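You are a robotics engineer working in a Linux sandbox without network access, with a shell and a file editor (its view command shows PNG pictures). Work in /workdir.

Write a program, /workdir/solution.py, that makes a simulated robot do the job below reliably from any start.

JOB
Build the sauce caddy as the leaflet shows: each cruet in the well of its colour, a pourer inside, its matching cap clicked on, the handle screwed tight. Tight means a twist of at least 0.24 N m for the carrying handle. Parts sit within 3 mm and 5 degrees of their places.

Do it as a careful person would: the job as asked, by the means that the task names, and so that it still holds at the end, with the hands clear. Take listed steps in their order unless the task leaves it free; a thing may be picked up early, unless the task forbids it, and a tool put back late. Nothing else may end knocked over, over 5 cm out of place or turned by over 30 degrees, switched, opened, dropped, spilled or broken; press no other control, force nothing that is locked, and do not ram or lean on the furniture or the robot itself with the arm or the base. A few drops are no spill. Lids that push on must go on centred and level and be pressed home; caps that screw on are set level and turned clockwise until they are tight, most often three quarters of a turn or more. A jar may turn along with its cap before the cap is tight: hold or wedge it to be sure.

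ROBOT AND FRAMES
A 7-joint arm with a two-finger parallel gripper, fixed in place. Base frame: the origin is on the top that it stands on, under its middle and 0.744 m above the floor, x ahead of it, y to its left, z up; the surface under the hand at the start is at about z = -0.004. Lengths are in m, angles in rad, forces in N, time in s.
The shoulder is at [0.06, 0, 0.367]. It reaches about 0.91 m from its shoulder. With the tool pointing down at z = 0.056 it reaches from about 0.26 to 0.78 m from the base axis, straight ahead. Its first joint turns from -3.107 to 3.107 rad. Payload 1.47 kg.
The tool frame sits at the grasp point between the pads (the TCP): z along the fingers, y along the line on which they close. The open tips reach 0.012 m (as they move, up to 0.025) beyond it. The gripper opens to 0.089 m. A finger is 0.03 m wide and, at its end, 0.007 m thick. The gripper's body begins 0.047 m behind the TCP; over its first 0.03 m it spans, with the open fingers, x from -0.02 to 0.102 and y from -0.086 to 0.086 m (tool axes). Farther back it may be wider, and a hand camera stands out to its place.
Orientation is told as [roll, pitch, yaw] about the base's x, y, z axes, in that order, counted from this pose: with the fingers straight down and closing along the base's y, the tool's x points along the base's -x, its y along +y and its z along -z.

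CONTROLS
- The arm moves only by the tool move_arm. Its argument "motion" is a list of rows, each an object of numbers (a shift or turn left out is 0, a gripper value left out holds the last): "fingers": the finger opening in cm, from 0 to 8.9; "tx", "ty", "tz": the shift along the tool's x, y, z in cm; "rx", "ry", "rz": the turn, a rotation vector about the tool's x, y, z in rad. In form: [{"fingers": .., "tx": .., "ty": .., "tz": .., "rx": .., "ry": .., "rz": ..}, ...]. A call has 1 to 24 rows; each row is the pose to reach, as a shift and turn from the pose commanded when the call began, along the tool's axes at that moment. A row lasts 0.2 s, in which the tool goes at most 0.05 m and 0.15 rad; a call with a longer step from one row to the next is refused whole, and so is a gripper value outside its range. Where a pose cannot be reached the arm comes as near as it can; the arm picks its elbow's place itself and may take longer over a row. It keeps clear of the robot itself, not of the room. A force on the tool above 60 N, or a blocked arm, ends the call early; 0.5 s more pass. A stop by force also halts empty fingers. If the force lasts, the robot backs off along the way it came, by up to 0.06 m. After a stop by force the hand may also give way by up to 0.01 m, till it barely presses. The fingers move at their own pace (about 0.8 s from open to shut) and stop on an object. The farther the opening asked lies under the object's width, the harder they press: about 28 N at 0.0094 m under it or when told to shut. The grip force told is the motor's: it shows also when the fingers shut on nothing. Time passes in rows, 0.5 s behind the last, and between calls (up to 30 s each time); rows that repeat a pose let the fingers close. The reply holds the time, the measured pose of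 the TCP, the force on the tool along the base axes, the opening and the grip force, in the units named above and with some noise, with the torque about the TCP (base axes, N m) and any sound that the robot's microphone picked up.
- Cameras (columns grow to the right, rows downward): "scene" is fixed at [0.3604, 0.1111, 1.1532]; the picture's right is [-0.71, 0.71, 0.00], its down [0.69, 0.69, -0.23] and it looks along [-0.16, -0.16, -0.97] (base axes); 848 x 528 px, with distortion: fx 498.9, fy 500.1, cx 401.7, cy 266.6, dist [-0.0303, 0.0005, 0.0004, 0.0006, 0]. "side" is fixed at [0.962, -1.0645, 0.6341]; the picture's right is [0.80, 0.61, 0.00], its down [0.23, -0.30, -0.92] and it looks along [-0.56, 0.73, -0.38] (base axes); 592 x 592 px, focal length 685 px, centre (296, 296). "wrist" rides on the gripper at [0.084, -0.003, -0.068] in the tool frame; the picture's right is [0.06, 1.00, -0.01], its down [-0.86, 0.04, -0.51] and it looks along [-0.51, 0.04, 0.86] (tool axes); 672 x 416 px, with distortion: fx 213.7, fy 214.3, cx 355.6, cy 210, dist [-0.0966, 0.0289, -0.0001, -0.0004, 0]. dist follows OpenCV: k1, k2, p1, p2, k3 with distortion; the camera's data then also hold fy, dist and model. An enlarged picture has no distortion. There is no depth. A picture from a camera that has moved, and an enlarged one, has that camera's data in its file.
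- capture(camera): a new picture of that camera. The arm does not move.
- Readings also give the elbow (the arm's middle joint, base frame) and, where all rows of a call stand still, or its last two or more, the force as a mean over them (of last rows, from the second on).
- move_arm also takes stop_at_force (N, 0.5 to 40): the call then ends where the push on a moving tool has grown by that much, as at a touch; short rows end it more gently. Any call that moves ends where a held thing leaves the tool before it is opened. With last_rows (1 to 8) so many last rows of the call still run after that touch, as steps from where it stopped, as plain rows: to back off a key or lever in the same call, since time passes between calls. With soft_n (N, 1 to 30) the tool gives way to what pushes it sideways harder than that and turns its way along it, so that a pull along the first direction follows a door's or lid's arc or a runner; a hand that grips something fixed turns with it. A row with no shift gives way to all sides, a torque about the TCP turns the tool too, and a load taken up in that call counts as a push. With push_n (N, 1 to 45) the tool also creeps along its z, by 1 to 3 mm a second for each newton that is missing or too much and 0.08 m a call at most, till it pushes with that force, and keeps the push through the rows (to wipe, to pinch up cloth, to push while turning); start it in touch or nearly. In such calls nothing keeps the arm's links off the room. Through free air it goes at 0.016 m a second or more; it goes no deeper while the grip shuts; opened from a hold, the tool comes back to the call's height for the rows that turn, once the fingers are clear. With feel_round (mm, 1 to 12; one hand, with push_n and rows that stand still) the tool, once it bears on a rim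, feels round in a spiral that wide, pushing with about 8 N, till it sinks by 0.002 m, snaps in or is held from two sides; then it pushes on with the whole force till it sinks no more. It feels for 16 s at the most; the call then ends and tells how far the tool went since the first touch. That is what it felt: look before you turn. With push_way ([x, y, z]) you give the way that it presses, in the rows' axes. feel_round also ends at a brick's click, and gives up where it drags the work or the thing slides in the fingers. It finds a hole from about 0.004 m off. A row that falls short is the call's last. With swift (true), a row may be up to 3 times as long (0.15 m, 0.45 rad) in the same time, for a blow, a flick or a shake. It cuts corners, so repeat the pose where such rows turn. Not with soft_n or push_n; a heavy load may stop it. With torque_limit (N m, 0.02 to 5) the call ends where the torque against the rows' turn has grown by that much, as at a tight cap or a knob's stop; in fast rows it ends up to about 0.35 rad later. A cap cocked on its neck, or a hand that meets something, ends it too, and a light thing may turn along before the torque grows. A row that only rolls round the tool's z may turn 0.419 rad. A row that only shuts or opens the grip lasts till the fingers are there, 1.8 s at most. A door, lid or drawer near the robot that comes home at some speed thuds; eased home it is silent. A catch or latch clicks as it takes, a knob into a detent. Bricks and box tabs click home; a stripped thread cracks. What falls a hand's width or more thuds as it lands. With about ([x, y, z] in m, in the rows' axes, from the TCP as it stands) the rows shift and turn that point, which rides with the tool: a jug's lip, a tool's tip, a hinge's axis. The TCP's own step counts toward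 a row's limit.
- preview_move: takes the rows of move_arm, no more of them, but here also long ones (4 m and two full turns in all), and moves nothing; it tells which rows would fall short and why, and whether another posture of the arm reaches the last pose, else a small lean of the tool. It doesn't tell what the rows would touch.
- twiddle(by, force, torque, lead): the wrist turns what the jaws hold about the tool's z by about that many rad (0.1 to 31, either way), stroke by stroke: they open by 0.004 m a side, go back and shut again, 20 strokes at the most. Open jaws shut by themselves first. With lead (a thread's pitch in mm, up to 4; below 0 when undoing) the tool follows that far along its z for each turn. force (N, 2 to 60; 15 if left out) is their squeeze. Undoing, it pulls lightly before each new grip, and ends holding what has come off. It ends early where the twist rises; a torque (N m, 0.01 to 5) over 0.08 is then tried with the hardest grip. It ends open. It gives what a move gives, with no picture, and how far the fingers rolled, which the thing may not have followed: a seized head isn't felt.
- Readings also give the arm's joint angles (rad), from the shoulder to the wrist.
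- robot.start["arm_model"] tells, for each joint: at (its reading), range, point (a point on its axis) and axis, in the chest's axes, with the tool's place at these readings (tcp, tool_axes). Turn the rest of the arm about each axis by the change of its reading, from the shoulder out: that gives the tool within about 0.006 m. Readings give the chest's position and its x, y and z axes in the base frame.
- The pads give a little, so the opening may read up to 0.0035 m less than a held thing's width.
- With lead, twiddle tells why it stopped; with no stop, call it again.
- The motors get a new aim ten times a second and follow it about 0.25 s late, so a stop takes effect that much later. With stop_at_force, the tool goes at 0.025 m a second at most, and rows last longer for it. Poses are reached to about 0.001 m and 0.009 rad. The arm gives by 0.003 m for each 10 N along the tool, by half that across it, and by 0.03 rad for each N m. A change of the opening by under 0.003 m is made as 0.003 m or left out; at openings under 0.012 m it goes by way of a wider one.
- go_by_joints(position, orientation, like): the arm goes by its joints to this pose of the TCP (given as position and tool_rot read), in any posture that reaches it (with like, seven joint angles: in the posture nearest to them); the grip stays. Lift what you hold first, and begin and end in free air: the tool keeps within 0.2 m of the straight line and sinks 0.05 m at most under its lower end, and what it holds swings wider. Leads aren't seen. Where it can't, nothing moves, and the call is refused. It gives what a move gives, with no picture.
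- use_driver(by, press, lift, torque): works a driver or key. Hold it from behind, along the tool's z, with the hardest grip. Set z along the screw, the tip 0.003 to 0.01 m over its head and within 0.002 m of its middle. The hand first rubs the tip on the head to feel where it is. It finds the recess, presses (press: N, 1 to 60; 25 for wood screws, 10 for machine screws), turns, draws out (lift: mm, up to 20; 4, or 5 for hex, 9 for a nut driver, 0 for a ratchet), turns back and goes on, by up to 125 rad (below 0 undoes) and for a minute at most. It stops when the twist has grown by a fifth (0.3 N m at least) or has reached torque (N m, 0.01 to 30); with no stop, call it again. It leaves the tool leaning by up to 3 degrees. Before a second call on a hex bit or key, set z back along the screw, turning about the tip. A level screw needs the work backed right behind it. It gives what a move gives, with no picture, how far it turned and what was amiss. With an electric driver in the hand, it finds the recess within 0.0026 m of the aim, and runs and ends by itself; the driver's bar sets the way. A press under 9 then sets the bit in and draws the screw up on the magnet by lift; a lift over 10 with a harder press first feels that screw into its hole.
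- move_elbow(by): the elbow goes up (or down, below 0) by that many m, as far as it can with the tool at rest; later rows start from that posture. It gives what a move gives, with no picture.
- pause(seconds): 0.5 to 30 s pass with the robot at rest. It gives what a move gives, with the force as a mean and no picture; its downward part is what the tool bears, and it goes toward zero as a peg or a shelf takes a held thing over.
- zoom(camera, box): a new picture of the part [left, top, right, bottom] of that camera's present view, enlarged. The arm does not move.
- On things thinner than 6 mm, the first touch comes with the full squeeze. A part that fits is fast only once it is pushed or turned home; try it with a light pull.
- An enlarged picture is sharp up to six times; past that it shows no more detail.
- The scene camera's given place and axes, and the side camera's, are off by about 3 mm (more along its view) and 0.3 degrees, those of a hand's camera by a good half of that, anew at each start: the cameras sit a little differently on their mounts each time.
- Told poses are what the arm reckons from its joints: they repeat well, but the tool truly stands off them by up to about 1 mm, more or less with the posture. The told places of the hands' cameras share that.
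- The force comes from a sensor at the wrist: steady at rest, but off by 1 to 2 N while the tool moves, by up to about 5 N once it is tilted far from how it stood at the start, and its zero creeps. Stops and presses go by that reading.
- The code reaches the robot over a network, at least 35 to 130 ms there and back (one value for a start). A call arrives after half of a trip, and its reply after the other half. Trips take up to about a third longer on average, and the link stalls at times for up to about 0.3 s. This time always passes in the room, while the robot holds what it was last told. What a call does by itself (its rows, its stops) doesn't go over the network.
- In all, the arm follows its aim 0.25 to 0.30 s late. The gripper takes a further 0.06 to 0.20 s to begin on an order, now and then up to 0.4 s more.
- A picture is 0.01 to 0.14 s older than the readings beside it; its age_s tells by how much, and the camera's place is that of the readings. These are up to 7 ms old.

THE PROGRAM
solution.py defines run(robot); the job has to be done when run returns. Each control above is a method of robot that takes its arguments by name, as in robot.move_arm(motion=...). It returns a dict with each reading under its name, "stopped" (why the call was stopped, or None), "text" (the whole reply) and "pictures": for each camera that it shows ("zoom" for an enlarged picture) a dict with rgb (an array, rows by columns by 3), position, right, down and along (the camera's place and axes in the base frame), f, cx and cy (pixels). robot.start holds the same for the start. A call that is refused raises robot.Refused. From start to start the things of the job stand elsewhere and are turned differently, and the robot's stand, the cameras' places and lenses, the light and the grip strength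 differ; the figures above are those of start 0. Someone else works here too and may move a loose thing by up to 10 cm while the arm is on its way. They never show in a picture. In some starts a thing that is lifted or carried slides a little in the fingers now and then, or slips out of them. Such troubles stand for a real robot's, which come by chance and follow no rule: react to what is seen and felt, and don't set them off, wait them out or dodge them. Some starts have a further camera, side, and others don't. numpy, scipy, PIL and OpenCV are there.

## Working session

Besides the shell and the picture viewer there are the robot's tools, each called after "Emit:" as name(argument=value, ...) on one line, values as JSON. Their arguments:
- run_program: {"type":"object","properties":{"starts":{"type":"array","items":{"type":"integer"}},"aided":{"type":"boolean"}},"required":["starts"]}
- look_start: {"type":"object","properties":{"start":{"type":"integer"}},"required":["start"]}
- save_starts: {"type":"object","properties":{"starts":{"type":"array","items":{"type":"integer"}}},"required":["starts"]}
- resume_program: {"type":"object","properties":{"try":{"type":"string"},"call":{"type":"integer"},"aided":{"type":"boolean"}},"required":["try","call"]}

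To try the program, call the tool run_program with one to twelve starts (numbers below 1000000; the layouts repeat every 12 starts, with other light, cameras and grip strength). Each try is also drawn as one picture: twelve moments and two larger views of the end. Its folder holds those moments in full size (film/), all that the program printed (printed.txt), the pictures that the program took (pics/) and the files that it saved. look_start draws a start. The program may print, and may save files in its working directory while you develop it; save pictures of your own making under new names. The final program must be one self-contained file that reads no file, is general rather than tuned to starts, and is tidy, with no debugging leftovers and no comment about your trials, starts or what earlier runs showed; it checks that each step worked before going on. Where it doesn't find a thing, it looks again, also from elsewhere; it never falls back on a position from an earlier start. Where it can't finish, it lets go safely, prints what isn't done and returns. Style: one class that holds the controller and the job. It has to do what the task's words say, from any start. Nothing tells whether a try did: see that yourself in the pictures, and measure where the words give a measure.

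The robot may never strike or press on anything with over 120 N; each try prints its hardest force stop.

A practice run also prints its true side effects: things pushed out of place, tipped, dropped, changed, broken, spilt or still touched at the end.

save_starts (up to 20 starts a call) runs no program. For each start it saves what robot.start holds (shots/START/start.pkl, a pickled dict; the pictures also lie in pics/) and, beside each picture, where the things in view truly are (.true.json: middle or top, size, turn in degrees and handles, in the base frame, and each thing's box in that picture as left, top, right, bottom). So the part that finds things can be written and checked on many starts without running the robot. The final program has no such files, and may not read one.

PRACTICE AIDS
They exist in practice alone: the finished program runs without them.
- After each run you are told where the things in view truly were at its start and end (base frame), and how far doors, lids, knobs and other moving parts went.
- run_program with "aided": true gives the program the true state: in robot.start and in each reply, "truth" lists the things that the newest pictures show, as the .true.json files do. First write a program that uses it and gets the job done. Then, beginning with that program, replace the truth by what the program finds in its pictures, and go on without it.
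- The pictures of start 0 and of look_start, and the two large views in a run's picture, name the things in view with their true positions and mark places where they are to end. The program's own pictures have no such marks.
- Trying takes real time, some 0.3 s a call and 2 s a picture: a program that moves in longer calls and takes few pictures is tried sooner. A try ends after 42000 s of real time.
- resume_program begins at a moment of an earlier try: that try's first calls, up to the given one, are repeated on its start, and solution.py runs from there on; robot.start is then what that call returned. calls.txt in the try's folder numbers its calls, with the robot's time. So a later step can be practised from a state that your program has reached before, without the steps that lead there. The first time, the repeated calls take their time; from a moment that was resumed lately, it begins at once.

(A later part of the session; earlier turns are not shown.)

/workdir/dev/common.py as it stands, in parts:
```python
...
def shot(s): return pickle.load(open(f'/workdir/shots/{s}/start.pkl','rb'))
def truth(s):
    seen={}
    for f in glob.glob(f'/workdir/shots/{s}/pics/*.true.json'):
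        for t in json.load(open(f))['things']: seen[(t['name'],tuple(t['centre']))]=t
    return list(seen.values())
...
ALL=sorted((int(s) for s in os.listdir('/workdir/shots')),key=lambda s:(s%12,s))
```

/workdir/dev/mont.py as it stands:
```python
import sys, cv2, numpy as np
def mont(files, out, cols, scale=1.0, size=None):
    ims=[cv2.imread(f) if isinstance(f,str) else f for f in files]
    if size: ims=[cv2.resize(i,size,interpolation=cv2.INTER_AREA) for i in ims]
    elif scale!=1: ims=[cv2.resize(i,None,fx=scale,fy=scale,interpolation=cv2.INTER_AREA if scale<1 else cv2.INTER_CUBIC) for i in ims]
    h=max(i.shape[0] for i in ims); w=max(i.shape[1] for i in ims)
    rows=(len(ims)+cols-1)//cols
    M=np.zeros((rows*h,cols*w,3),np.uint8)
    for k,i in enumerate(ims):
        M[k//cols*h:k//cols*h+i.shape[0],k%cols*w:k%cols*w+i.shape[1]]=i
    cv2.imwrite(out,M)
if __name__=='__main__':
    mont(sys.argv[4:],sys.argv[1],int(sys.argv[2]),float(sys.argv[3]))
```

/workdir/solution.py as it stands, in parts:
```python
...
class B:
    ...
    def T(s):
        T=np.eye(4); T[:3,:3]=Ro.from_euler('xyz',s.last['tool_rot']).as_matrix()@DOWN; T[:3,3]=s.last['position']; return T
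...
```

```bash
cd /workdir && cat src/30_vision.py
```

```text
    # ------------------------------------------------------------------ pictures

    def view_of(self, picture, on_wrist=True):
        """A picture with its camera and its colour gradients."""
        told = np.eye(4)
        told[:3] = np.column_stack([picture[key] for key in ("right", "down", "along", "position")])
        rgb = np.asarray(picture["rgb"], np.float32)
        slopes = self.slopes(rgb)
        grain = max(0.3, float(np.median(np.linalg.norm(slopes[0][::3, ::3], axis=2))))
        return SimpleNamespace(
            rgb=rgb, slopes=slopes, grain=grain, field=self.edge_field(slopes, grain),
            told=told, on_wrist=on_wrist, tool=self.tool, gap=self.gap,
            focal=np.array([picture["f"], picture.get("fy", picture["f"])]),
            centre=np.array([picture["cx"], picture["cy"]]) - 0.5,
            dist=picture.get("dist"), size=np.array(rgb.shape[1::-1]))

    @staticmethod
    def slopes(rgb):
        smooth = cv2.GaussianBlur(rgb, (0, 0), 0.7)
        return [cv2.Scharr(smooth, cv2.CV_32F, dx, 1 - dx, scale=1 / 32) for dx in (1, 0)]

    @staticmethod
    def edge_field(slopes, grain):
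        """Per pixel, how plain an edge is (0 to 1) times the cosine and sine of twice its normal's angle."""
        gx, gy = slopes
        xx, yy, xy = (gx * gx).sum(2), (gy * gy).sum(2), (gx * gy).sum(2)
        size = np.sqrt(xx + yy)
        ridge = np.clip(size - cv2.GaussianBlur(size, (0, 0), 2.5) - 0.5 * grain, 0, None)
        plain = ridge / (ridge + 1.5 * grain + 0.1 * size) / (xx + yy + 1e-6)
        return cv2.GaussianBlur(np.dstack([(xx - yy) * plain, 2 * xy * plain]), (0, 0), 0.6)

    @staticmethod
    def sample(image, pixels):
        """The image's values at a (rows, columns, 2) array of pixel places."""
        return cv2.remap(image, pixels.astype(np.float32), None, cv2.INTER_LINEAR,
                         borderMode=cv2.BORDER_REPLICATE)

    def camera(self, view):
        return view.told @ self.mount_fix if view.on_wrist else view.told

    def project(self, view, points, camera=None):
        camera = self.camera(view) if camera is None else camera
        local = (points - camera[:3, 3]) @ camera[:3, :3]
        flat = local[..., :2] / np.maximum(local[..., 2:], 1e-3)
        if view.dist is not None:
            r2 = np.minimum((flat ** 2).sum(-1, keepdims=True), 4.0)
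            flat = flat * (1 + r2 * (view.dist[0] + r2 * view.dist[1]))
        return flat * view.focal + view.centre

    def in_sight(self, view, points):
        """Which points lie inside the picture and are not hidden by the hand."""
        pixels = self.project(view, points)
        seen = ((pixels > 3) & (pixels < view.size - 4)).all(-1)
        if view.on_wrist:
            to_tool = np.linalg.inv(view.tool)
            eye = self.apply(to_tool, self.camera(view)[:3, 3])
            rays = self.apply(to_tool, points) - eye + 1e-9
            for low, high in self.hand_boxes(view.gap)[:HAND_BOXES_IN_VIEW]:
                a, b = (low - 0.001 - eye) / rays, (high + 0.001 - eye) / rays
                enter, leave = np.minimum(a, b).max(-1), np.maximum(a, b).min(-1)
                seen &= ~((enter < leave) & (enter < 1) & (leave > 0))
        return seen

    # ------------------------------------------------------------------ edge models

    @staticmethod
    def solid_edges(solid, eye, pitch):
        """Points and directions along a solid's rims and its outline as seen from the eye (mm)."""
        origin = np.array([*solid.get("at", (0, 0)), 0.0])
        eye = eye - origin
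        points, ways = [], []
        profile = np.array([(0, solid["wall"][0][1]), *solid["wall"], (0, solid["wall"][-1][1])])
        bends = [(*profile[k], np.diff(profile[k - 1:k + 2], axis=0)) for k in range(1, len(profile) - 1)
                 if np.linalg.norm(profile[k] - solid["rims"], axis=1).min() > 5.5 and profile[k, 1] > 20]
        for radius, height, faces in [(*rim, None) for rim in solid["rims"]] + bends:
            angle = np.linspace(0, 2 * np.pi, max(12, int(2 * np.pi * radius / pitch)), endpoint=False)
            if faces is not None:
                outward = eye[0] * np.cos(angle) + eye[1] * np.sin(angle) - radius
                below, above = (dz * outward - dr * (eye[2] - height) for dr, dz in faces)
                angle = angle[below * above < 0]
            cos, sin = np.cos(angle), np.sin(angle)
            points.append(np.column_stack([radius * cos, radius * sin, np.full_like(cos, height)]))
            ways.append(np.column_stack([-sin, cos, 0 * cos]))
        for (r0, z0), (r1, z1) in zip(solid["wall"], solid["wall"][1:]):
            if z1 - z0 < 2:
                continue
            grazing = (r0 + (r1 - r0) / (z1 - z0) * (eye[2] - z0)) / (np.hypot(*eye[:2]) + 1e-6)
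            if abs(grazing) < 1:
                count = int(np.ceil((z1 - z0) * np.hypot(*eye[:2]) / np.linalg.norm(eye) / pitch))
                share = (np.arange(count)[:, None] + 0.5) / count
                for angle in np.arctan2(eye[1], eye[0]) + np.array([-1, 1]) * np.arccos(grazing):
                    a, b = (np.array([r * np.cos(angle), r * np.sin(angle), z]) for r, z in ((r0, z0), (r1, z1)))
                    points.append(a + share * (b - a))
                    ways.append(np.tile((b - a) / np.linalg.norm(b - a), (count, 1)))
        return np.vstack(points) + origin, np.vstack(ways)

    @staticmethod
    def hidden_by(kind, points, eye, skin=-0.15):
        """Which points a part hides from the eye; both in its own frame (mm)."""
        rays = eye - points
        rays /= np.linalg.norm(rays, axis=1, keepdims=True)
        steps = np.r_[0.8, 1.5, 2.5, np.arange(4, 30, 2.0), np.arange(30, 170, 4.0)]
        path = (points[:, None] + rays[:, None] * steps[:, None]).reshape(-1, 3)
        inside = np.zeros(len(path), bool)
        for solid in SHAPES[kind]:
            wall, (x, y) = np.array(solid["wall"]), solid.get("at", (0, 0))
            near = np.flatnonzero((path[:, 2] > wall[0, 1] - skin) & (path[:, 2] < wall[-1, 1] + skin))
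            radius, height = np.hypot(path[near, 0] - x, path[near, 1] - y), path[near, 2]
            solid_there = radius < np.interp(height, wall[:, 1], wall[:, 0]) + skin
            if "bore" in solid:
                bore = np.array(solid["bore"])
                solid_there &= radius > np.interp(height, bore[:, 1], bore[:, 0], -1, -1) - skin
            inside[near[solid_there]] = True
        return inside.reshape(len(points), len(steps)).any(1)

    def edges_seen(self, view, part, others=()):
        """The edge points of a part that the view can show, with their directions (part's frame, m)."""
        unit = self.scale * 1e-3
        lens = self.camera(view)[:3, 3]
        eye = self.apply(np.linalg.inv(part.pose), lens) / unit
        pitch = max(2.5 * np.linalg.norm(eye) / view.focal[0], 3.0 if len(SHAPES[part.kind]) > 1 else 0.7)
        points, ways = map(np.vstack, zip(*(self.solid_edges(s, eye, pitch) for s in SHAPES[part.kind])))
        keep = ~self.hidden_by(part.kind, points, eye)
        points, ways = points[keep] * unit, ways[keep]
        world = self.apply(part.pose, points)
        keep = self.in_sight(view, world)
        for other in others:
            if other is not part and np.linalg.norm((other.pose - part.pose)[:2, 3]) < 0.13:
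                inverse = np.linalg.inv(other.pose)
                keep[keep] = ~self.hidden_by(other.kind, self.apply(inverse, world[keep]) / unit,
                                             self.apply(inverse, lens) / unit, skin=0.3)
        return points[keep], ways[keep], keep.mean()

    def pixels_per_metre(self, view, point):
        camera = self.camera(view)
        return view.focal[0] / max(0.02, (point - camera[:3, 3]) @ camera[:3, 2])

    def drawn(self, view, poses, points, ways):
        """Pixels and unit normals of a part's edges, for one pose or a stack of them."""
        turn = np.swapaxes(poses[..., :3, :3], -1, -2)
        world = points @ turn + poses[..., None, :3, 3]
        pixels = self.project(view, world)
        along = self.project(view, world + 1e-4 * ways @ turn) - pixels
        return pixels, along[..., ::-1] * [1, -1] / (np.linalg.norm(along, axis=-1, keepdims=True) + 1e-12)

    def rate_poses(self, view, poses, points, ways, step):
        """How well each of many poses, about step (m) apart, lies on the picture's edges."""
        thin = slice(None, None, len(points) // 250 + 1)
        pixels, normals = self.drawn(view, poses, points[thin], ways[thin])
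        blur = 0.4 * step * self.pixels_per_metre(view, self.apply(poses[0], points.mean(0)))
        field = self.sample(cv2.GaussianBlur(view.field, (0, 0), blur) if blur > 0.7 else view.field, pixels)
        nx, ny = normals[..., 0], normals[..., 1]
        return (field[..., 0] * (nx * nx - ny * ny) + field[..., 1] * 2 * nx * ny).mean(1)

    def match_edges(self, view, pose, points, ways, reach):
        """Looks across each model edge, about as far as reach (m), for the picture's edge."""
        pixels, normals = self.drawn(view, pose, points, ways)
        along = normals[:, ::-1] * [-1, 1]
        span = max(1.5, reach * self.pixels_per_metre(view, self.apply(pose, points.mean(0))))
        steps = np.arange(-np.ceil(span) - 3, np.ceil(span) + 4)
        probes = pixels[:, None] + normals[:, None] * steps[:, None]
        gx, gy = (sum(self.sample(slope, probes + k * along[:, None]) for k in (-1.5, 0, 1.5)) / 3
                  for slope in view.slopes)
        across, lengthwise = (np.linalg.norm(gx * way[:, None, :1] + gy * way[:, None, 1:], axis=2)
                              for way in (normals, along))
        before, middle, after = across[:, 2:-4], across[:, 3:-3], across[:, 4:-2]
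        plain = np.clip((middle - np.minimum(across[:, :-6], across[:, 6:])) / view.grain - 0.7, 0, None)
        plain = plain / (plain + 1.5)
        plain *= (middle >= before) & (middle > after) & (lengthwise[:, 3:-3] < 0.5 * middle)
        merit = plain * middle ** 0.25 * np.exp(-(steps[3:-3] / span) ** 2)
        pick = np.arange(len(points)), merit.argmax(1)
        bend = np.minimum(before[pick] - 2 * middle[pick] + after[pick], -1e-6)
        offsets = steps[3:-3][pick[1]] + np.clip(0.5 * (before[pick] - after[pick]) / bend, -0.5, 0.5)
        return SimpleNamespace(view=view, points=points, normals=normals,
                               pixels=pixels + normals * offsets[:, None],
                               weights=plain[pick] / (1 + (offsets / (0.7 * span)) ** 4))

    @staticmethod
    def solve(matches, draw, slack, values=None):
        """Least squares for the values that put draw(values, match) on the matched edges.

        slack is each value's expected spread about zero.
        """
        slack = np.asarray(slack, float)
        values = np.zeros(len(slack)) if values is None else values
        for _ in range(2):
            normal, pull = np.eye(len(slack)), -values / slack
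            for match in matches:
                miss, *nudged = (((match.pixels - draw(values + nudge, match)) * match.normals).sum(1)
                                 for nudge in [0, *np.diag(slack / 100)])
                slope = (miss - np.array(nudged)) * 100
                normal += (slope * match.weights / 9) @ slope.T
                pull += (slope * match.weights / 9) @ miss
            values = values + np.linalg.solve(normal, pull) * slack
        return values

    def fit(self, view, part, search=0.006, rise=0.0, tilt=0.0, others=(), trials=None):
        """Fits a part near its pose and gives a copy with the new pose and a score from 0 to 1.

        search is how far to slide it level first (unless trial poses are given); rise (m) and
        tilt (rad) are how far its height and its axis are expected to be off.
        """
        found = SimpleNamespace(**{**vars(part), "score": 0.0, "shown": 0.0, "match": None})
        others = [other for other in others if other is not part]
        points, ways, _ = self.edges_seen(view, found, others)
        if len(points) < 12:
            return found
        step = max(0.0007, search / 10)
        if trials is None:
            offsets = np.arange(-round(search / step), round(search / step) + 1) * step
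            trials = np.tile(part.pose, (len(offsets) ** 2, 1, 1))
            trials[:, :2, 3] += np.reshape(np.meshgrid(offsets, offsets), (2, -1)).T
        found.pose = start = trials[self.rate_poses(view, trials, points, ways, step).argmax()]
        points, ways, found.shown = self.edges_seen(view, found, others)
        if len(points) < 12:
            return found
        pivot = self.apply(start, points.mean(0))

        def moved(values):
            return self.frame(pivot + values[:3], values[3:]) @ self.frame(-pivot) @ start

        spin = 0.1 if len(SHAPES[part.kind]) > 1 or abs(start[2, 2]) < 0.9 else 0.0
        values = None
        for reach in (0.0015, 0.001, 0.001, 0.0006, 0.0006):
            values = self.solve([self.match_edges(view, found.pose, points, ways, reach)],
                                lambda x, _: self.project(view, self.apply(moved(x), points)),
                                np.array([0.005, 0.005, rise, tilt, tilt, spin]) + 1e-6, values)
            found.pose = moved(values)
        found.match = self.match_edges(view, found.pose, points, ways, 0.0007)
        found.score = float(found.match.weights.mean())
        return found

    def fit_mount(self, sightings):
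        """The wrist camera's true seat, the kit's size and the base's pose, from several fits of the base."""
        pose = sightings[-1].pose

        def draw(values, match):
            camera = self.camera(match.view) @ self.frame(values[7:10], values[10:])
            placed = pose @ self.frame(values[:3], values[3:6])
            return self.project(match.view, self.apply(placed, match.points * (1 + values[6])), camera)

        values = self.solve([sighting.match for sighting in sightings], draw,
                            [0.01] * 3 + [0.002, 0.002, 0.05, 0.03] + [0.002] * 3 + [0.004] * 3)
        self.mount_fix = self.mount_fix @ self.frame(values[7:10], values[10:])
        self.scale *= 1 + values[6]
        return pose @ self.frame(values[:3], [0, 0, values[5]])

    # ------------------------------------------------------------------ finding parts

    def resting(self, kind, place, yaw=0.0, tilt=0.0):
        """The pose of a part that rests on the table with the middle of its axis over a place."""
        wall = np.vstack([solid["wall"] for solid in SHAPES[kind]]) * self.scale * 1e-3
        pose = self.frame(turn=yaw * UP) @ self.frame(turn=(0, tilt, 0))
        pose[:2, 3] = place[:2] - pose[:2, 2] * wall[:, 1].max() / 2
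        pose[2, 3] = self.table + (wall[:, 0] * np.sin(tilt) - wall[:, 1] * np.cos(tilt)).max()
        return pose

    def length(self, kind):
        return max(solid["wall"][-1][1] for solid in SHAPES[kind]) * self.scale * 1e-3

    def middle(self, part):
        return self.apply(part.pose, UP * self.length(part.kind) / 2)

    def likely_poses(self, view, kind, rest, around, radius, count):
        """The best places for a resting part, by matching its edges in the picture laid flat."""
        tilt, level = np.radians(rest[0]), self.table + rest[1] * self.scale * 1e-3
        lens, unit = self.camera(view)[:3, 3], self.scale * 1e-3
        ticks = np.linspace(-radius, radius, 60)
        area = np.column_stack([np.reshape(np.meshgrid(ticks, ticks), (2, -1)).T + around[:2], np.full(3600, level)])
        area = area[self.in_sight(view, area)]
        if len(area) < 9:
            return []
        centre = area.mean(0)
        cell = np.clip(1 / self.pixels_per_metre(view, centre), 0.001, 0.002)
        xs, ys = (np.arange(area[:, k].min() - 0.05, area[:, k].max() + 0.05, cell) for k in (0, 1))
        pixels = self.project(view, np.dstack([*np.meshgrid(xs, ys), np.full((len(ys), len(xs)), level)]))
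        field = self.edge_field(self.slopes(self.sample(view.rgb, pixels)), view.grain)
        field *= ((pixels > 1) & (pixels < view.size - 2)).all(-1, keepdims=True)
        lying = 0 < rest[0] < 180
        field = cv2.GaussianBlur(field, (0, 0), 1.2 if lying or len(SHAPES[kind]) > 1 else 0.6)
        yaws = (np.arange(0, 2 * np.pi, 0.1) if lying else
                np.arange(0, FIFTH, 0.04) if len(SHAPES[kind]) > 1 else np.zeros(1))
        best, best_yaw = np.zeros((2, *field.shape[:2]))
        for yaw in yaws:
            pose = self.resting(kind, centre, yaw, tilt)
            eye = self.apply(np.linalg.inv(pose), lens) / unit
            points, ways = map(np.vstack, zip(*(self.solid_edges(s, eye, 1.0) for s in SHAPES[kind])))
            points, ways = self.apply(pose, points * unit), ways @ pose[:3, :3].T
            keep = abs(points[:, 2] - level) < (0.7 * rest[1] if lying else 2) * unit
            a, b = (lens[:2] + (p - lens)[:, :2] * (level - lens[2]) / (p[:, 2:] - lens[2])
                    for p in (points[keep], points[keep] + 1e-4 * ways[keep]))
            twice = 2 * np.arctan2(*(b - a).T[::-1])
            cells = np.round((a - centre[:2]) / cell).astype(int)
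            half = abs(cells).max()
            response = 0
            for channel, wave in enumerate((-np.cos(twice), -np.sin(twice))):
                kernel = np.zeros((2 * half + 1, 2 * half + 1), np.float32)
                np.add.at(kernel, (cells[:, 1] + half, cells[:, 0] + half), wave / len(wave))
                response = response + cv2.filter2D(field[..., channel], -1, kernel, borderType=cv2.BORDER_CONSTANT)
            best_yaw[response > best] = yaw
            best = np.maximum(best, response)
        best *= np.hypot(*np.meshgrid(xs - around[0], ys - around[1])) < radius
        rows, columns = np.nonzero((best == ndimage.maximum_filter(best, int(0.016 / cell))) & (best > 0.03))
        return [self.resting(kind, np.array([xs[columns[k]], ys[rows[k]]]), best_yaw[rows[k], columns[k]], tilt)
                for k in np.argsort(-best[rows, columns])[:count]]

    def paint(self, view, part, well=None):
        """A part's colour (or that of a well's ring) against the table, as in PAINTS."""
        unit = self.scale * 1e-3
        circles = ([(24.8, 26), (26.3, 23), (21.8, 22)] if part.kind == "base" else
                   [(21, 40), (21, 25), (17, 53.6), (14, 57.3)] if part.kind == "cruet" else
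                   [(16, 12), (16, 20), (16, 27), (14, 33), (14.5, 0)])
        angle = np.linspace(0, 2 * np.pi, 36, endpoint=False)
        x, y = (0, 0) if well is None else WELLS[well]
        points = np.vstack([np.column_stack([x + r * np.cos(angle), y + r * np.sin(angle), z + 0 * angle])
                            for r, z in circles])
        eye = self.apply(np.linalg.inv(part.pose), self.camera(view)[:3, 3]) / unit
        world = self.apply(part.pose, points * unit)
        keep = ~self.hidden_by(part.kind, points, eye) & self.in_sight(view, world)
        if keep.sum() < 10:
            return np.full(3, np.nan)
        own = np.median(self.sample(view.rgb, self.project(view, world[keep])[None])[0], axis=0)
        distance = (100 if part.kind == "base" else 45) * unit
        beside = np.column_stack([distance * np.cos(angle), distance * np.sin(angle), 0 * angle])
        beside = self.project(view, beside + [*self.middle(part)[:2], self.table])
        red, green, blue = np.log((own + 20) / (np.median(self.sample(view.rgb, beside[None])[0], axis=0) + 20))
        return np.array([red - green, (red + green) / 2 - blue, (red + green + blue) / 3])

    def sightings(self, views, kind, rests, around, radius, count, others=()):
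        """Where the views show a part of a kind, best first, each rated by all views that have it in sight."""
        seeds = [self.fit(view, SimpleNamespace(kind=kind, pose=pose), 0.002, others=others)
                 for view in views for rest in rests
                 for pose in self.likely_poses(view, kind, rest, around, radius, count)]
        found = []
        for seed in sorted(seeds, key=lambda seed: -seed.score * seed.shown ** 0.5):
            if seed.score < 0.4 or seed.shown < 0.4 or any(
                    np.linalg.norm(self.middle(seed) - self.middle(other)) < 0.008 for other in found):
                continue
            fits = [self.fit(view, seed, 0.0025, others=others) for view in views
                    if self.in_sight(view, self.middle(seed)[None])[0]]
            fits = sorted((fit for fit in fits if fit.shown > 0.6), key=lambda fit: -fit.score)[:3] or [seed]
            seed.score = np.average([0.4] + [fit.score for fit in fits], weights=[0.3] + [fit.shown for fit in fits])
            seed.fits = fits
            found.append(seed)
        return sorted(found, key=lambda part: -part.score)
```

```bash
cd /workdir && cat dev/ex_base.py dev/ex2.py dev/common.py dev/det.py dev/measure.py
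```

```text
import numpy as np, cv2, time, os
from scipy.spatial.transform import Rotation as Ro
DOWN=np.diag([-1.,1,-1])
def proj(p,X):
    X=np.asarray(X,float)-p['position']
    z=X@p['along']; x=X@p['right']/z; y=X@p['down']/z
    if 'dist' in p:
        k1,k2,p1,p2,k3=p['dist']; r=x*x+y*y; g=1+r*(k1+r*(k2+r*k3))
        x,y=x*g+2*p1*x*y+p2*(r+2*x*x),y*g+p1*(r+2*y*y)+2*p2*x*y
    return np.stack([p['f']*x+p['cx'],p.get('fy',p['f'])*y+p['cy']],-1)
def Rz(a): return Ro.from_rotvec([0,0,a]).as_matrix()
class A:
    def __init__(s,robot): s.r=robot; s.last=robot.start; s.pics=dict(robot.start['pictures'])
    @property
    def p(s): return np.array(s.last['position'])
    @property
    def R(s): return Ro.from_euler('xyz',s.last['tool_rot']).as_matrix()@DOWN
    def rows(s,p,R,step=.045,turn=.14,f=None,n=None):
        d=s.R.T@(np.array(p)-s.p); w=Ro.from_matrix(s.R.T@R).as_rotvec()
        n=n or int(max(np.linalg.norm(d)/step,np.linalg.norm(w)/turn))+1
        rows=[dict(zip(('tx','ty','tz','rx','ry','rz'),map(float,np.r_[d*100,w]*k/n))) for k in range(1,n+1)]
        if f is not None:
            for r in rows: r['fingers']=f*100
        return rows
    def move(s,p,R=None,step=.045,f=None,hold=0,**kw):
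        R=s.R if R is None else R
        for _ in range(4):
            rows=s.rows(p,R,step,f=f); rows+=[rows[-1]]*hold
            s.last=s.r.move_arm(motion=rows[:24],**kw)
            if len(rows)<=24 or s.last['stopped']: break
        return s.last
    def go(s,p,R,like=None):
        kw={} if like is None else dict(like=list(map(float,like)))
        s.last=s.r.go_by_joints(position=list(map(float,p)),orientation=list(map(float,Ro.from_matrix(R@DOWN).as_euler('xyz'))),**kw)
        return s.last
    def zoom(s,cam,X,z=6):
        if cam=='wrist' or cam not in s.pics: s.pics[cam]=s.r.capture(camera=cam)['pictures'][cam]
        p=s.pics[cam]; u,v=proj(p,X); h,w=p['rgb'].shape[:2]
        u=np.clip(u,w/z/2,w-w/z/2); v=np.clip(v,h/z/2,h-h/z/2)
        return s.r.zoom(camera=cam,box=[float(u-w/z/2),float(v-h/z/2),float(u+w/z/2),float(v+h/z/2)])['pictures']['zoom']
def D(a): return Rz(a)@DOWN
LOG=open('log.txt','w')
def log(*a): print(*a,file=LOG,flush=True)
def wrap(a): return (a+np.pi)%(2*np.pi)-np.pi
def pose(p,yaw,lean=0):
    T=np.eye(4); T[:3,:3]=D(yaw)@Ro.from_rotvec([0,lean,0]).as_matrix(); T[:3,3]=p; return T
def azi(p): return np.arctan2(p[1],p[0]-.06)
class B:
    def __init__(s,robot):
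        s.r=robot; s.last=robot.start; s.aim=s.T; w=robot.start['pictures']['wrist']; s.w=w
        C=np.eye(4); C[:3]=np.c_[w['right'],w['down'],w['along'],w['position']]; s.mount=np.linalg.inv(s.T)@C; s.n=0
    @property
    def T(s):
        T=np.eye(4); T[:3,:3]=Ro.from_euler('xyz',s.last['tool_rot']).as_matrix()@DOWN; T[:3,3]=s.last['position']; return T
    def polar(s,T):
        yaw=np.arctan2(-T[0,1],T[1,1]); lean=np.arctan2(T[2,0],-T[2,2]); a=azi(T[:3,3])
        return np.array([a,np.hypot(T[0,3]-.06,T[1,3]),T[2,3],wrap(a+np.pi-yaw),lean])
    def unpolar(s,q): return pose([.06+q[1]*np.cos(q[0]),q[1]*np.sin(q[0]),q[2]],q[0]+np.pi-q[3],q[4])
    def run(s,Ts,f=None,**kw):
        for i in range(0,len(Ts),24):
            I=np.linalg.inv(s.aim); rows=[]
            for T in Ts[i:i+24]:
                E=I@T; rows.append(dict(zip(('tx','ty','tz','rx','ry','rz'),map(float,np.r_[E[:3,3]*100,Ro.from_matrix(E[:3,:3]).as_rotvec()]))))
                if f is not None: rows[-1]['fingers']=f*100
            s.last=s.r.move_arm(motion=rows,**kw); s.aim=T
            if s.last['stopped']: log('STOP',s.last['stopped']); s.aim=s.T; break
    def to(s,T,**kw):
        a,b=s.polar(s.aim),s.polar(T); d=b-a
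        n=int(max(np.linalg.norm([d[0]*max(a[1],b[1]),d[1],d[2]])/.045,np.hypot(d[0]-d[3],d[4])/.135))+1
        s.run([s.unpolar(a+d*k/n) for k in range(1,n+1)],**kw)
    def err(s,T): return np.round(np.r_[(s.T-T)[:3,3]*1000,Ro.from_matrix(s.T[:3,:3]@T[:3,:3].T).as_rotvec()*1000],1)
    def zoomc(s,c,f,tag):
        w=dict(s.w,position=np.zeros(3),right=np.eye(3)[0],down=np.eye(3)[1],along=np.eye(3)[2])
        u,v=proj(w,c); z=min(6,max(1.05,f/w['f'])); h,W=w['rgb'].shape[:2]
        u=np.clip(u,W/z/2,W-W/z/2); v=np.clip(v,h/z/2,h-h/z/2)
        p=s.r.zoom(camera='wrist',box=[float(u-W/z/2),float(v-h/z/2),float(u+W/z/2),float(v+h/z/2)])['pictures']['zoom']
        DATA.append(dict(p,tag=tag,tool=s.T,gap=s.last['grip_width'],rgb=cv2.imencode('.png',p['rgb'])[1]))
    def zoom(s,X,f,tag): s.zoomc((np.linalg.inv(s.T@s.mount)@np.r_[X,1])[:3],f,tag)
DATA=[]
import pickle
import json,pickle,os,sys,glob,numpy as np,cv2
sys.path.insert(0,'/workdir/dev'); sys.path.insert(0,'/workdir')
from mont import mont
def shot(s): return pickle.load(open(f'/workdir/shots/{s}/start.pkl','rb'))
def truth(s):
    seen={}
    for f in glob.glob(f'/workdir/shots/{s}/pics/*.true.json'):
        for t in json.load(open(f))['things']: seen[(t['name'],tuple(t['centre']))]=t
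    return list(seen.values())
def loadpic(f):
    p=json.load(open(f[:-4]+'.json'))
    for k in ('position','right','down','along','dist'):
        if k in p: p[k]=np.array(p[k],float)
    p['rgb']=cv2.imread(f)[:,:,::-1].copy()
    return p
def proj(p,X):
    X=np.asarray(X,float)-p['position']
    z=X@p['along']; x=X@p['right']/z; y=X@p['down']/z
    if 'dist' in p:
        k1,k2,p1,p2,k3=p['dist']; r=x*x+y*y; g=1+r*(k1+r*(k2+r*k3))
        x,y=x*g+2*p1*x*y+p2*(r+2*x*x),y*g+p1*(r+2*y*y)+2*p2*x*y
    return np.stack([p['f']*x+p['cx'],p.get('fy',p['f'])*y+p['cy']],-1)
def ortho(p,z,x0=-.3,x1=.8,y0=-.8,y1=.7,res=.002):
    xs=np.arange(x1,x0,-res); ys=np.arange(y1,y0,-res)
    X=np.stack(np.broadcast_arrays(xs[:,None],ys[None,:],z),-1)
    uv=proj(p,X).astype(np.float32)
    return cv2.remap(p['rgb'][:,:,::-1],uv[...,0],uv[...,1],cv2.INTER_LINEAR)
ALL=sorted((int(s) for s in os.listdir('/workdir/shots')),key=lambda s:(s%12,s))
import sys,time; sys.path.insert(0,'/workdir/dev')
from dims import *
for run in RUNS[int(sys.argv[1])::2]:
    b,tr,V=load(run); base=calib(b,tr,V); b.table=base.pose[2,3]; t0=time.time(); out=run[9:]+'\n'
    for k,n in (('guard',1),('handle',1),('sleeve',1),('cruet',5),('cap',5),('pourer',5)):
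        F=b.sightings(V[:12],k,RESTS[k][:1],base.pose[:3,3],.65,n+2)
        T=[t for t in tr if kind(t['name'])==k]
        def lab(f):
            t=min(tr,key=lambda t:np.linalg.norm(b.middle(f)[:2]-t['centre'][:2])); d=np.linalg.norm(b.middle(f)[:2]-t['centre'][:2])
            return '%.2f/%d'%(f.score,len(f.fits))+('' if d<.004 and kind(t['name'])==k else '['+kind(t['name'])[:3]+']' if d<.03 else '?')
        out+='  '+k+' '+' '.join(lab(f) for f in F[:n+2])
        if k in('cap','cruet') and run in RUNS[:4]: out+='\n     '+' '.join(str(np.round(p,1)) for p in sorted((np.nanmedian([b.paint(g.match.view,g) for g in f.fits],0) for f in F[:5]),key=lambda p:p[0]))
        if n>1 or k=='sleeve': out+='\n'
    if run in RUNS[:4]: out+='  wells '+' '.join(str(np.round(np.nanmedian([b.paint(g.match.view,g,w) for g in base.F],0),1)) for w in range(5))
    print(out,round(time.time()-t0))
import sys; sys.path.insert(0,'/workdir/dev')
from common import *
src=open('/workdir/src/10_head.py').read()+open('/workdir/src/30_vision.py').read()+'''
    def hand_boxes(self,gap):
        h=gap/2
        return [(np.array([-.015,h,-.04]),np.array([.015,h+.013,.013])),(np.array([-.015,-h-.013,-.04]),np.array([.015,-h,.013]))]
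HAND_BOXES_IN_VIEW=2
'''
exec(src)
np.set_printoptions(precision=2,suppress=True,linewidth=200)
def load(run):
    tr,D=pickle.load(open(f'/workdir/runs/{run}/data.pkl','rb'))
    b=CaddyBuilder.__new__(CaddyBuilder); b.mount_fix=np.eye(4); V=[]
    for d in D:
        b.tool=d['tool']; b.gap=d['gap']; v=b.view_of(dict(d,rgb=cv2.imdecode(d['rgb'],1))); v.tag=d['tag']; V.append(v)
    b.scale=tr[0]['size'][0]/.18
    return b,tr,V
def overlay(b,v,parts,z=2,crop=None):
    im=cv2.resize(v.rgb[:,:,::-1].astype(np.uint8),None,fx=z,fy=z,interpolation=cv2.INTER_CUBIC); U=[]
    for p in parts:
        P,W,_=b.edges_seen(v,p,parts)
        uv=(b.project(v,b.apply(p.pose,P))+.5)*z-.5; U.append(uv)
        for u in uv: cv2.circle(im,(int(u[0]*16),int(u[1]*16)),12,(255,0,255),-1,cv2.LINE_AA,4)
    if crop:
        c=np.vstack(U); c=((c.min(0)+c.max(0))/2); im=cv2.getRectSubPix(im,crop,(float(c[0]),float(c[1])))
    return im
def calib(b,tr,V):
    t=tr[0]; cal=[v for v in V if v.tag=='cal']
    p=SimpleNamespace(kind='base',pose=b.frame([*t['centre'][:2],t['foot_top_z'][0]],[0,0,np.radians(t['yaw']+18)]))
    for k in range(3):
        F=[b.fit(v,p,rise=.005,tilt=.01) for v in cal]
        F=[g for g in (b.fit(v,p,rise=.005,tilt=.01) for v in V[:12] if k) if g.shown>.5]+F
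        F[-1].pose=p.pose; p.pose=b.fit_mount(F)
    p.F=[b.fit(v,p,rise=.005) for v in cal]
    return p
RUNS=['008_start%d'%s for s in (3,16,29,31,32,10,35,500005)]
def rimfit(b,views,p,free_pitch=False):
    out=[]; u=b.scale*1e-3
    for si,s in enumerate(SHAPES[p.kind][:3 if p.kind=='base' else 2]):
        ats=np.array(WELLS) if 'at' in s else np.zeros((1,2))
        def loc(P):
            k=np.linalg.norm(P[:,None,:2]/u-ats,axis=2).argmin(1); d=P[:,:2]/u-ats[k]; return ats[k],d,np.linalg.norm(d,axis=1)
        for r,z in s['rims']:
            S=[]
            for v in views:
                P,W,_=b.edges_seen(v,p); m=(abs(loc(P)[2]-r)<.01)&(abs(P[:,2]/u-z)<.01)
                if m.sum()>4: S.append((v,P[m],W[m]))
            def pl(x,P):
                a,d,n=loc(P); return P+u*np.c_[d/n[:,None]*x[0]+a/WELL_CIRCLE*x[2],np.full(len(P),x[1])]
            x=np.zeros(3)
            for reach in (.0015,.001,.0007,.0005,.0005):
                M=[]
                for v,P,W in S:
                    m=b.match_edges(v,p.pose,pl(x,P),W,reach); m.points=P; M.append(m)
                x=b.solve(M,lambda x,m:b.project(m.view,b.apply(p.pose,pl(x,m.points))),[3,3,3],x)
            out.append([r+x[0],z+x[1]]+([WELL_CIRCLE+x[2]] if 'at' in s else []))
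    return np.concatenate(out)
if __name__=='__main__':
  R=[]
  for run in RUNS:
    b,tr,V=load(run); s0=b.scale; p=calib(b,tr,V); t=tr[0]
    print(run[9:],'%.4f'%(b.scale/s0),(p.pose[:3,3]-[*t['centre'][:2],t['foot_top_z'][0]])*1e3,b.mount_fix[:3,3]*1e3,cv2.Rodrigues(b.mount_fix[:3,:3])[0].ravel()*1e3,np.array([f.score for f in p.F]),np.std([f.pose[:3,3]*1e3 for f in p.F],0))
    cal=[v for v in V if v.tag=='cal']
    R.append(rimfit(b,cal,p)*b.scale/s0)
  print(np.median(R,0)); print(np.std(R,0))
```

View /workdir/start0/pics/000_scene.png

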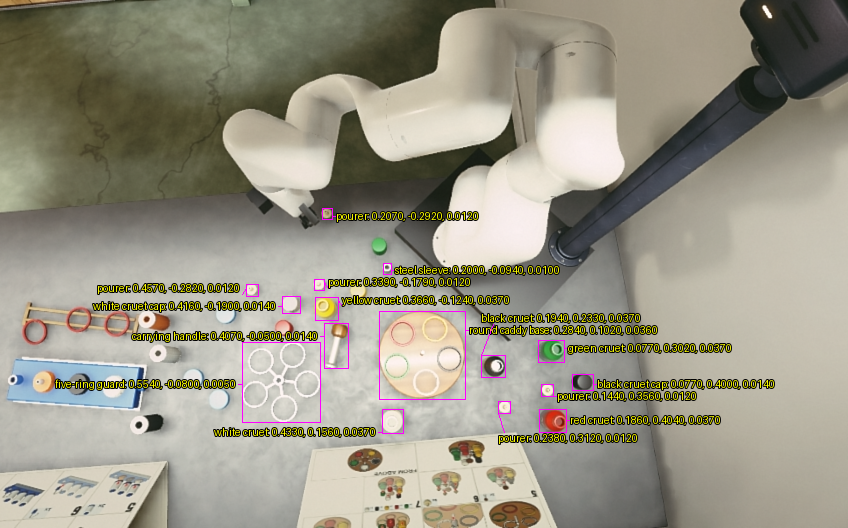

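View /workdir/start0/pics/000_side.png

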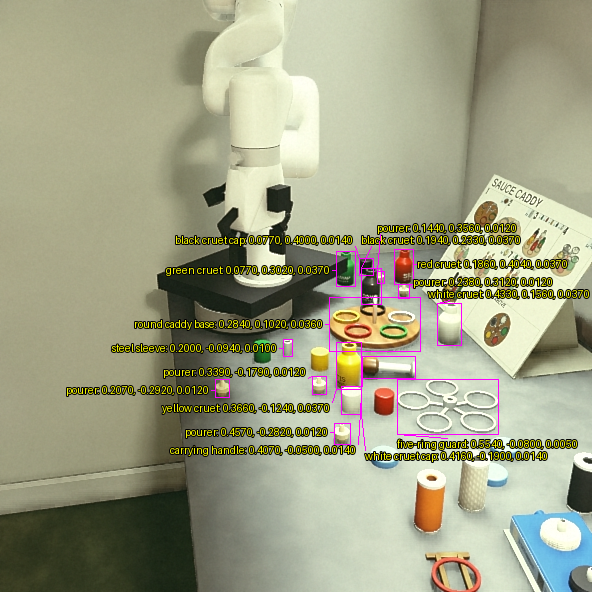

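```bash
cd /workdir && ls runs runs/008_start3 pics && python3 -c "
import sys; sys.path.insert(0,'dev')
from common import *
for t in truth(0): print(t)
s=shot(0)
print({k:(v if k not in('pictures','text') else '...') for k,v in s.items()})
print(s['text'])
"
```

```text
pics:

runs:
002_start4
005_start1
006_start1
007_start1
008_start10
008_start12
008_start16
008_start2
008_start29
008_start3
008_start31
008_start32
008_start35
008_start500005
008_start6
008_start9

runs/008_start3:
calls.txt
data.pkl
film
film.png
log.txt
pics
printed.txt
solution.py
{'name': 'round caddy base', 'centre': [0.284, 0.102, 0.036], 'size': [0.194, 0.194, 0.08], 'yaw': -37.0, 'tilt': 0, 'foot_top_z': [-0.004, 0.076], 'box': [379, 311, 465, 399]}
{'name': 'steel sleeve', 'centre': [0.2, -0.094, 0.01], 'size': [0.019, 0.019, 0.028], 'yaw': 53.0, 'tilt': 0, 'foot_top_z': [-0.004, 0.024], 'box': [383, 263, 391, 274]}
{'name': 'five-ring guard', 'centre': [0.554, -0.08, 0.005], 'size': [0.177, 0.172, 0.017], 'yaw': -34.0, 'tilt': 0, 'foot_top_z': [-0.004, 0.014], 'box': [242, 342, 320, 422]}
{'name': 'white cruet', 'centre': [0.433, 0.156, 0.037], 'size': [0.045, 0.045, 0.082], 'yaw': -173.0, 'tilt': 0, 'foot_top_z': [-0.004, 0.078], 'box': [382, 409, 403, 433]}
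{'name': 'pourer', 'centre': [0.457, -0.282, 0.012], 'size': [0.025, 0.025, 0.031], 'yaw': 0.0, 'tilt': 0, 'foot_top_z': [-0.004, 0.028], 'box': [246, 284, 258, 296]}
{'name': 'black cruet', 'centre': [0.194, 0.233, 0.037], 'size': [0.045, 0.045, 0.082], 'yaw': 27.0, 'tilt': 0, 'foot_top_z': [-0.004, 0.078], 'box': [481, 355, 505, 377]}
{'name': 'pourer', 'centre': [0.339, -0.179, 0.012], 'size': [0.025, 0.025, 0.031], 'yaw': 40.0, 'tilt': 0, 'foot_top_z': [-0.004, 0.028], 'box': [314, 279, 324, 290]}
{'name': 'yellow cruet', 'centre': [0.366, -0.124, 0.037], 'size': [0.045, 0.045, 0.082], 'yaw': -26.0, 'tilt': 0, 'foot_top_z': [-0.004, 0.078], 'box': [315, 297, 338, 320]}
{'name': 'pourer', 'centre': [0.144, 0.356, 0.012], 'size': [0.025, 0.025, 0.031], 'yaw': -15.0, 'tilt': 0, 'foot_top_z': [-0.004, 0.028], 'box': [541, 384, 553, 396]}
{'name': 'red cruet', 'centre': [0.186, 0.404, 0.037], 'size': [0.045, 0.045, 0.082], 'yaw': 67.0, 'tilt': 0, 'foot_top_z': [-0.004, 0.078], 'box': [539, 409, 566, 432]}
{'name': 'pourer', 'centre': [0.238, 0.312, 0.012], 'size': [0.025, 0.025, 0.031], 'yaw': -26.0, 'tilt': 0, 'foot_top_z': [-0.004, 0.028], 'box': [498, 401, 510, 413]}
{'name': 'green cruet', 'centre': [0.077, 0.302, 0.037], 'size': [0.045, 0.045, 0.082], 'yaw': 16.0, 'tilt': 0, 'foot_top_z': [-0.004, 0.078], 'box': [538, 340, 564, 362]}
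{'name': 'pourer', 'centre': [0.207, -0.292, 0.012], 'size': [0.025, 0.025, 0.031], 'yaw': 141.0, 'tilt': 0, 'foot_top_z': [-0.004, 0.028], 'box': [322, 208, 332, 219]}
{'name': 'carrying handle', 'centre': [0.407, -0.05, 0.014], 'size': [0.037, 0.037, 0.097], 'yaw': 32.0, 'tilt': 87, 'foot_top_z': [-0.007, 0.034], 'box': [324, 323, 348, 368]}
{'name': 'white cruet cap', 'centre': [0.416, -0.19, 0.014], 'size': [0.035, 0.035, 0.036], 'yaw': -23.0, 'tilt': 0, 'foot_top_z': [-0.004, 0.032], 'box': [282, 296, 300, 313]}
{'name': 'black cruet cap', 'centre': [0.077, 0.4, 0.014], 'size': [0.035, 0.035, 0.036], 'yaw': -94.0, 'tilt': 0, 'foot_top_z': [-0.004, 0.032], 'box': [572, 374, 593, 390]}
{'stopped': None, 'text': '...', 'time_s': 0.0, 'position': [0.2739, -0.2625, 0.2697], 'tool_rot': [0.0, 0.0, -0.002], 'contact_force': [0.0, 0.0, 0.0], 'moment': [0.0, 0.0, 0.0], 'grip_width': 0.0889, 'finger_force': 0.0, 'joint angles': [-0.96, -0.375, 0.072, 2.585, 0.033, 0.932, 2.229], 'elbow': [0.029, 0.0499, 0.659], 'chest position': [0.0001, -0.0, 0.3669], 'chest axes': [[1.0, -0.0003, 0.0], [0.0003, 1.0, 0.0], [0.0, 0.0, 1.0]], 'pictures': '...', 'arm_model': {'at': [-0.95976, -0.37542, 0.07138, 2.58518, 0.03281, 0.93183, 2.22948], 'range': [[-3.05433, 3.05433], [-2.02458, 2.05949], [-3.05433, 3.05433], [-0.05236, 3.15905], [-3.05433, 3.05433], [-1.65806, 3.10669], [-3.05433, 3.05433]], 'point': [[0.06, 0.0, 0.0], [0.06, 0.0, 0.0], [-0.0017, 0.088, 0.2726], [0.0294, 0.0503, 0.2918], [0.2277, -0.2022, 0.1496], [0.2277, -0.2022, 0.1496], [0.2741, -0.2623, 0.0526]], 'axis': [[0.0, 0.0, 1.0], [0.819, 0.5737, 0.0], [-0.2104, 0.3004, 0.9303], [0.7789, 0.6266, -0.0261], [0.4907, -0.6349, -0.5967], [0.7913, 0.6115, 0.0001], [-0.0002, 0.0005, -1.0]], 'slides': [False, False, False, False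, False, False, False], 'tcp': [0.2741, -0.2622, -0.0972], 'tool_axes': [[-1.0, 0.0008, 0.0002], [0.0008, 1.0, 0.0005], [-0.0002, 0.0005, -1.0]]}}
time_s: 0.0
position: [0.2739, -0.2625, 0.2697]
tool_rot: [0.0, 0.0, -0.002]
contact_force: [0.0, 0.0, 0.0]
moment: [0.0, 0.0, 0.0]
grip_width: 0.0889
finger_force: 0.0
joint angles: [-0.96, -0.375, 0.072, 2.585, 0.033, 0.932, 2.229]
elbow: [0.029, 0.0499, 0.659]
chest position: [0.0001, -0.0, 0.3669]
chest axes: [[1.0, -0.0003, 0.0], [0.0003, 1.0, 0.0], [0.0, 0.0, 1.0]]
```

```bash
cd /workdir && sed -n '/^import pickle/,$p' solution.py; python3 - <<'E'
import sys; sys.path.insert(0,'dev')
from common import *
from scipy.spatial.transform import Rotation as Ro
M=[]
for s in ALL:
    d=shot(s); w=d['pictures']['wrist']
    R=Ro.from_euler('xyz',d['tool_rot']).as_matrix()@np.diag([-1,1,-1.])
    M.append(np.r_[R.T@(w['position']-np.array(d['position'])),d['position'],d['tool_rot'],d['joint angles'][6]])
M=np.array(M); np.set_printoptions(precision=3,suppress=True,linewidth=200)
print(M.min(0)); print(M.max(0)); print({k:(v if k!='rgb' else v.shape) for k,v in w.items()})
print(set((d['pictures']['wrist'].get('model'),d['pictures']['wrist']['rgb'].shape) for d in map(shot,ALL)))
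E
grep -h -i "fall short" runs/*/log.txt runs/*/printed.txt | cut -c1-300 | head -5
```

```text
import pickle
def run(robot):
    a=B(robot); tr=robot.start['truth']; t0=time.time()
    base=[t for t in tr if t['name'].startswith('round')][0]; c=np.array(base['centre']); az=azi(c)
    q=a.polar(a.aim); q[2]=.35; q[3]=np.sign(a.last['joint angles'][6])*min(abs(q[3]),3); a.to(a.unpolar(q))
    T=a.unpolar([az,.4,.35,0,0]); a.to(T)
    a.last=robot.go_by_joints(position=list(T[:3,3]),orientation=[0,0,float(wrap(az+np.pi))],like=[az,-.2,0,2.3,0,1.1,0]); a.aim=T
    log(a.last['joint angles'],a.err(T))
    for d,tw in ((-.55,1),(-.55,-1),(0,-1),(0,1),(.55,1),(.55,-1)):
        T=a.unpolar([az+d,.4,.35,tw*np.pi/2,0]); a.to(T); log(a.err(T))
        for u in (-.42,.42): a.zoomc([u,-.19,1],500,'survey')
    for z,tw,lean in ((.2,-2.2,0),(.13,-1,0),(.16,0,.4),(.16,0,-.4),(.2,1,0),(.13,2.2,0)):
        T=pose([c[0],c[1],.04],az+np.pi-tw,lean); T[:3,3]-=T[:3,2]*(z-.04); a.to(T); log('cal',a.err(T))
        a.zoom([c[0],c[1],.02],420,'cal')
    a.to(pose([c[0],c[1],.2],az+np.pi))
    done=set()
    for t in tr:
        n=t['name']; p=np.array(t['centre']); r=np.hypot(p[0]-.06,p[1])
        if n in done or r<.2 or n.startswith(('round','green','yellow')) or np.linalg.norm(p-c)>.36: continue
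        done.add(n)
        for tw in (0,1.5):
            T=pose([p[0],p[1],.2 if tw else .15],azi(p)+np.pi-tw); a.to(T); log(n,a.err(T))
            if not tw and len(done)<4:
                a.last=robot.pause(seconds=1); log(' pause',a.err(T))
                for k in range(3):
                    a.run([T@np.linalg.inv(a.T)@a.aim]); log(' corr',a.err(T))
            a.zoom(p,450 if 'guard' in n else 900,n)
    pickle.dump((tr,DATA),open('data.pkl','wb')); log(time.time()-t0,a.last['time_s'])
[ 0.081 -0.005 -0.071 -0.103 -0.524  0.238 -0.003 -0.002 -0.004 -2.663]
[ 0.092  0.007 -0.065  0.531  0.428  0.359  0.006  0.002  0.003  2.669]
{'position': array([0.383, 0.26 , 0.35 ]), 'right': array([-0.005,  0.997, -0.082]), 'down': array([0.836, 0.049, 0.546]), 'along': array([ 0.548, -0.066, -0.834]), 'f': 211.2, 'cx': 339.3, 'cy': 216.1, 'fy': 210.8, 'dist': array([-0.066,  0.028,  0.   ,  0.001,  0.   ]), 'model': 'radial', 'age_s': 0.045, 'rgb': (416, 672, 3)}
{('radial', (416, 672, 3))}
0 3.14 0.03 would fall short: row 2, 3, 4, 5, 6, 7, 8, 9, 10, 11, 12, 13, 14, 15 (row 2: joint 2 at its end (1 is at the shoulder); short by 0.06 m and 0.0 rad; no clear posture reaches the last pose from here; it does with the tool turned by [-0.524, 0.0, 0.0] rad about the base axes)
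0 3.14 0.07 would fall short: row 2, 3, 4, 5, 6, 7, 8, 9, 10, 11, 12, 13, 14, 15 (row 2: joint 2 at its end (1 is at the shoulder); short by 0
0 3.14 0.15 would fall short: row 7, 8, 9, 10, 11, 12, 13, 14, 15 (row 7: the arm would meet the robot's body; short by 0.005 m and 0.0 rad; n
0 3.14 0.25 would fall short: row 7, 8, 9, 10, 11, 12, 13, 14, 15 (row 7: the arm would meet the robot's body; short by 0.006 m and 0.0 rad; n
0 1.57 0.03 would fall short: row 1, 2, 3, 4, 5, 6, 7, 8, 9, 10, 11, 12, 13, 14, 15 (row 1: the arm would meet the robot's body; short by 0.007 m and 0.087 rad; no clear posture reaches the last pose from here; it does with the tool turned by [-0.367, 0.367, 0.0] rad about the base axes)
```

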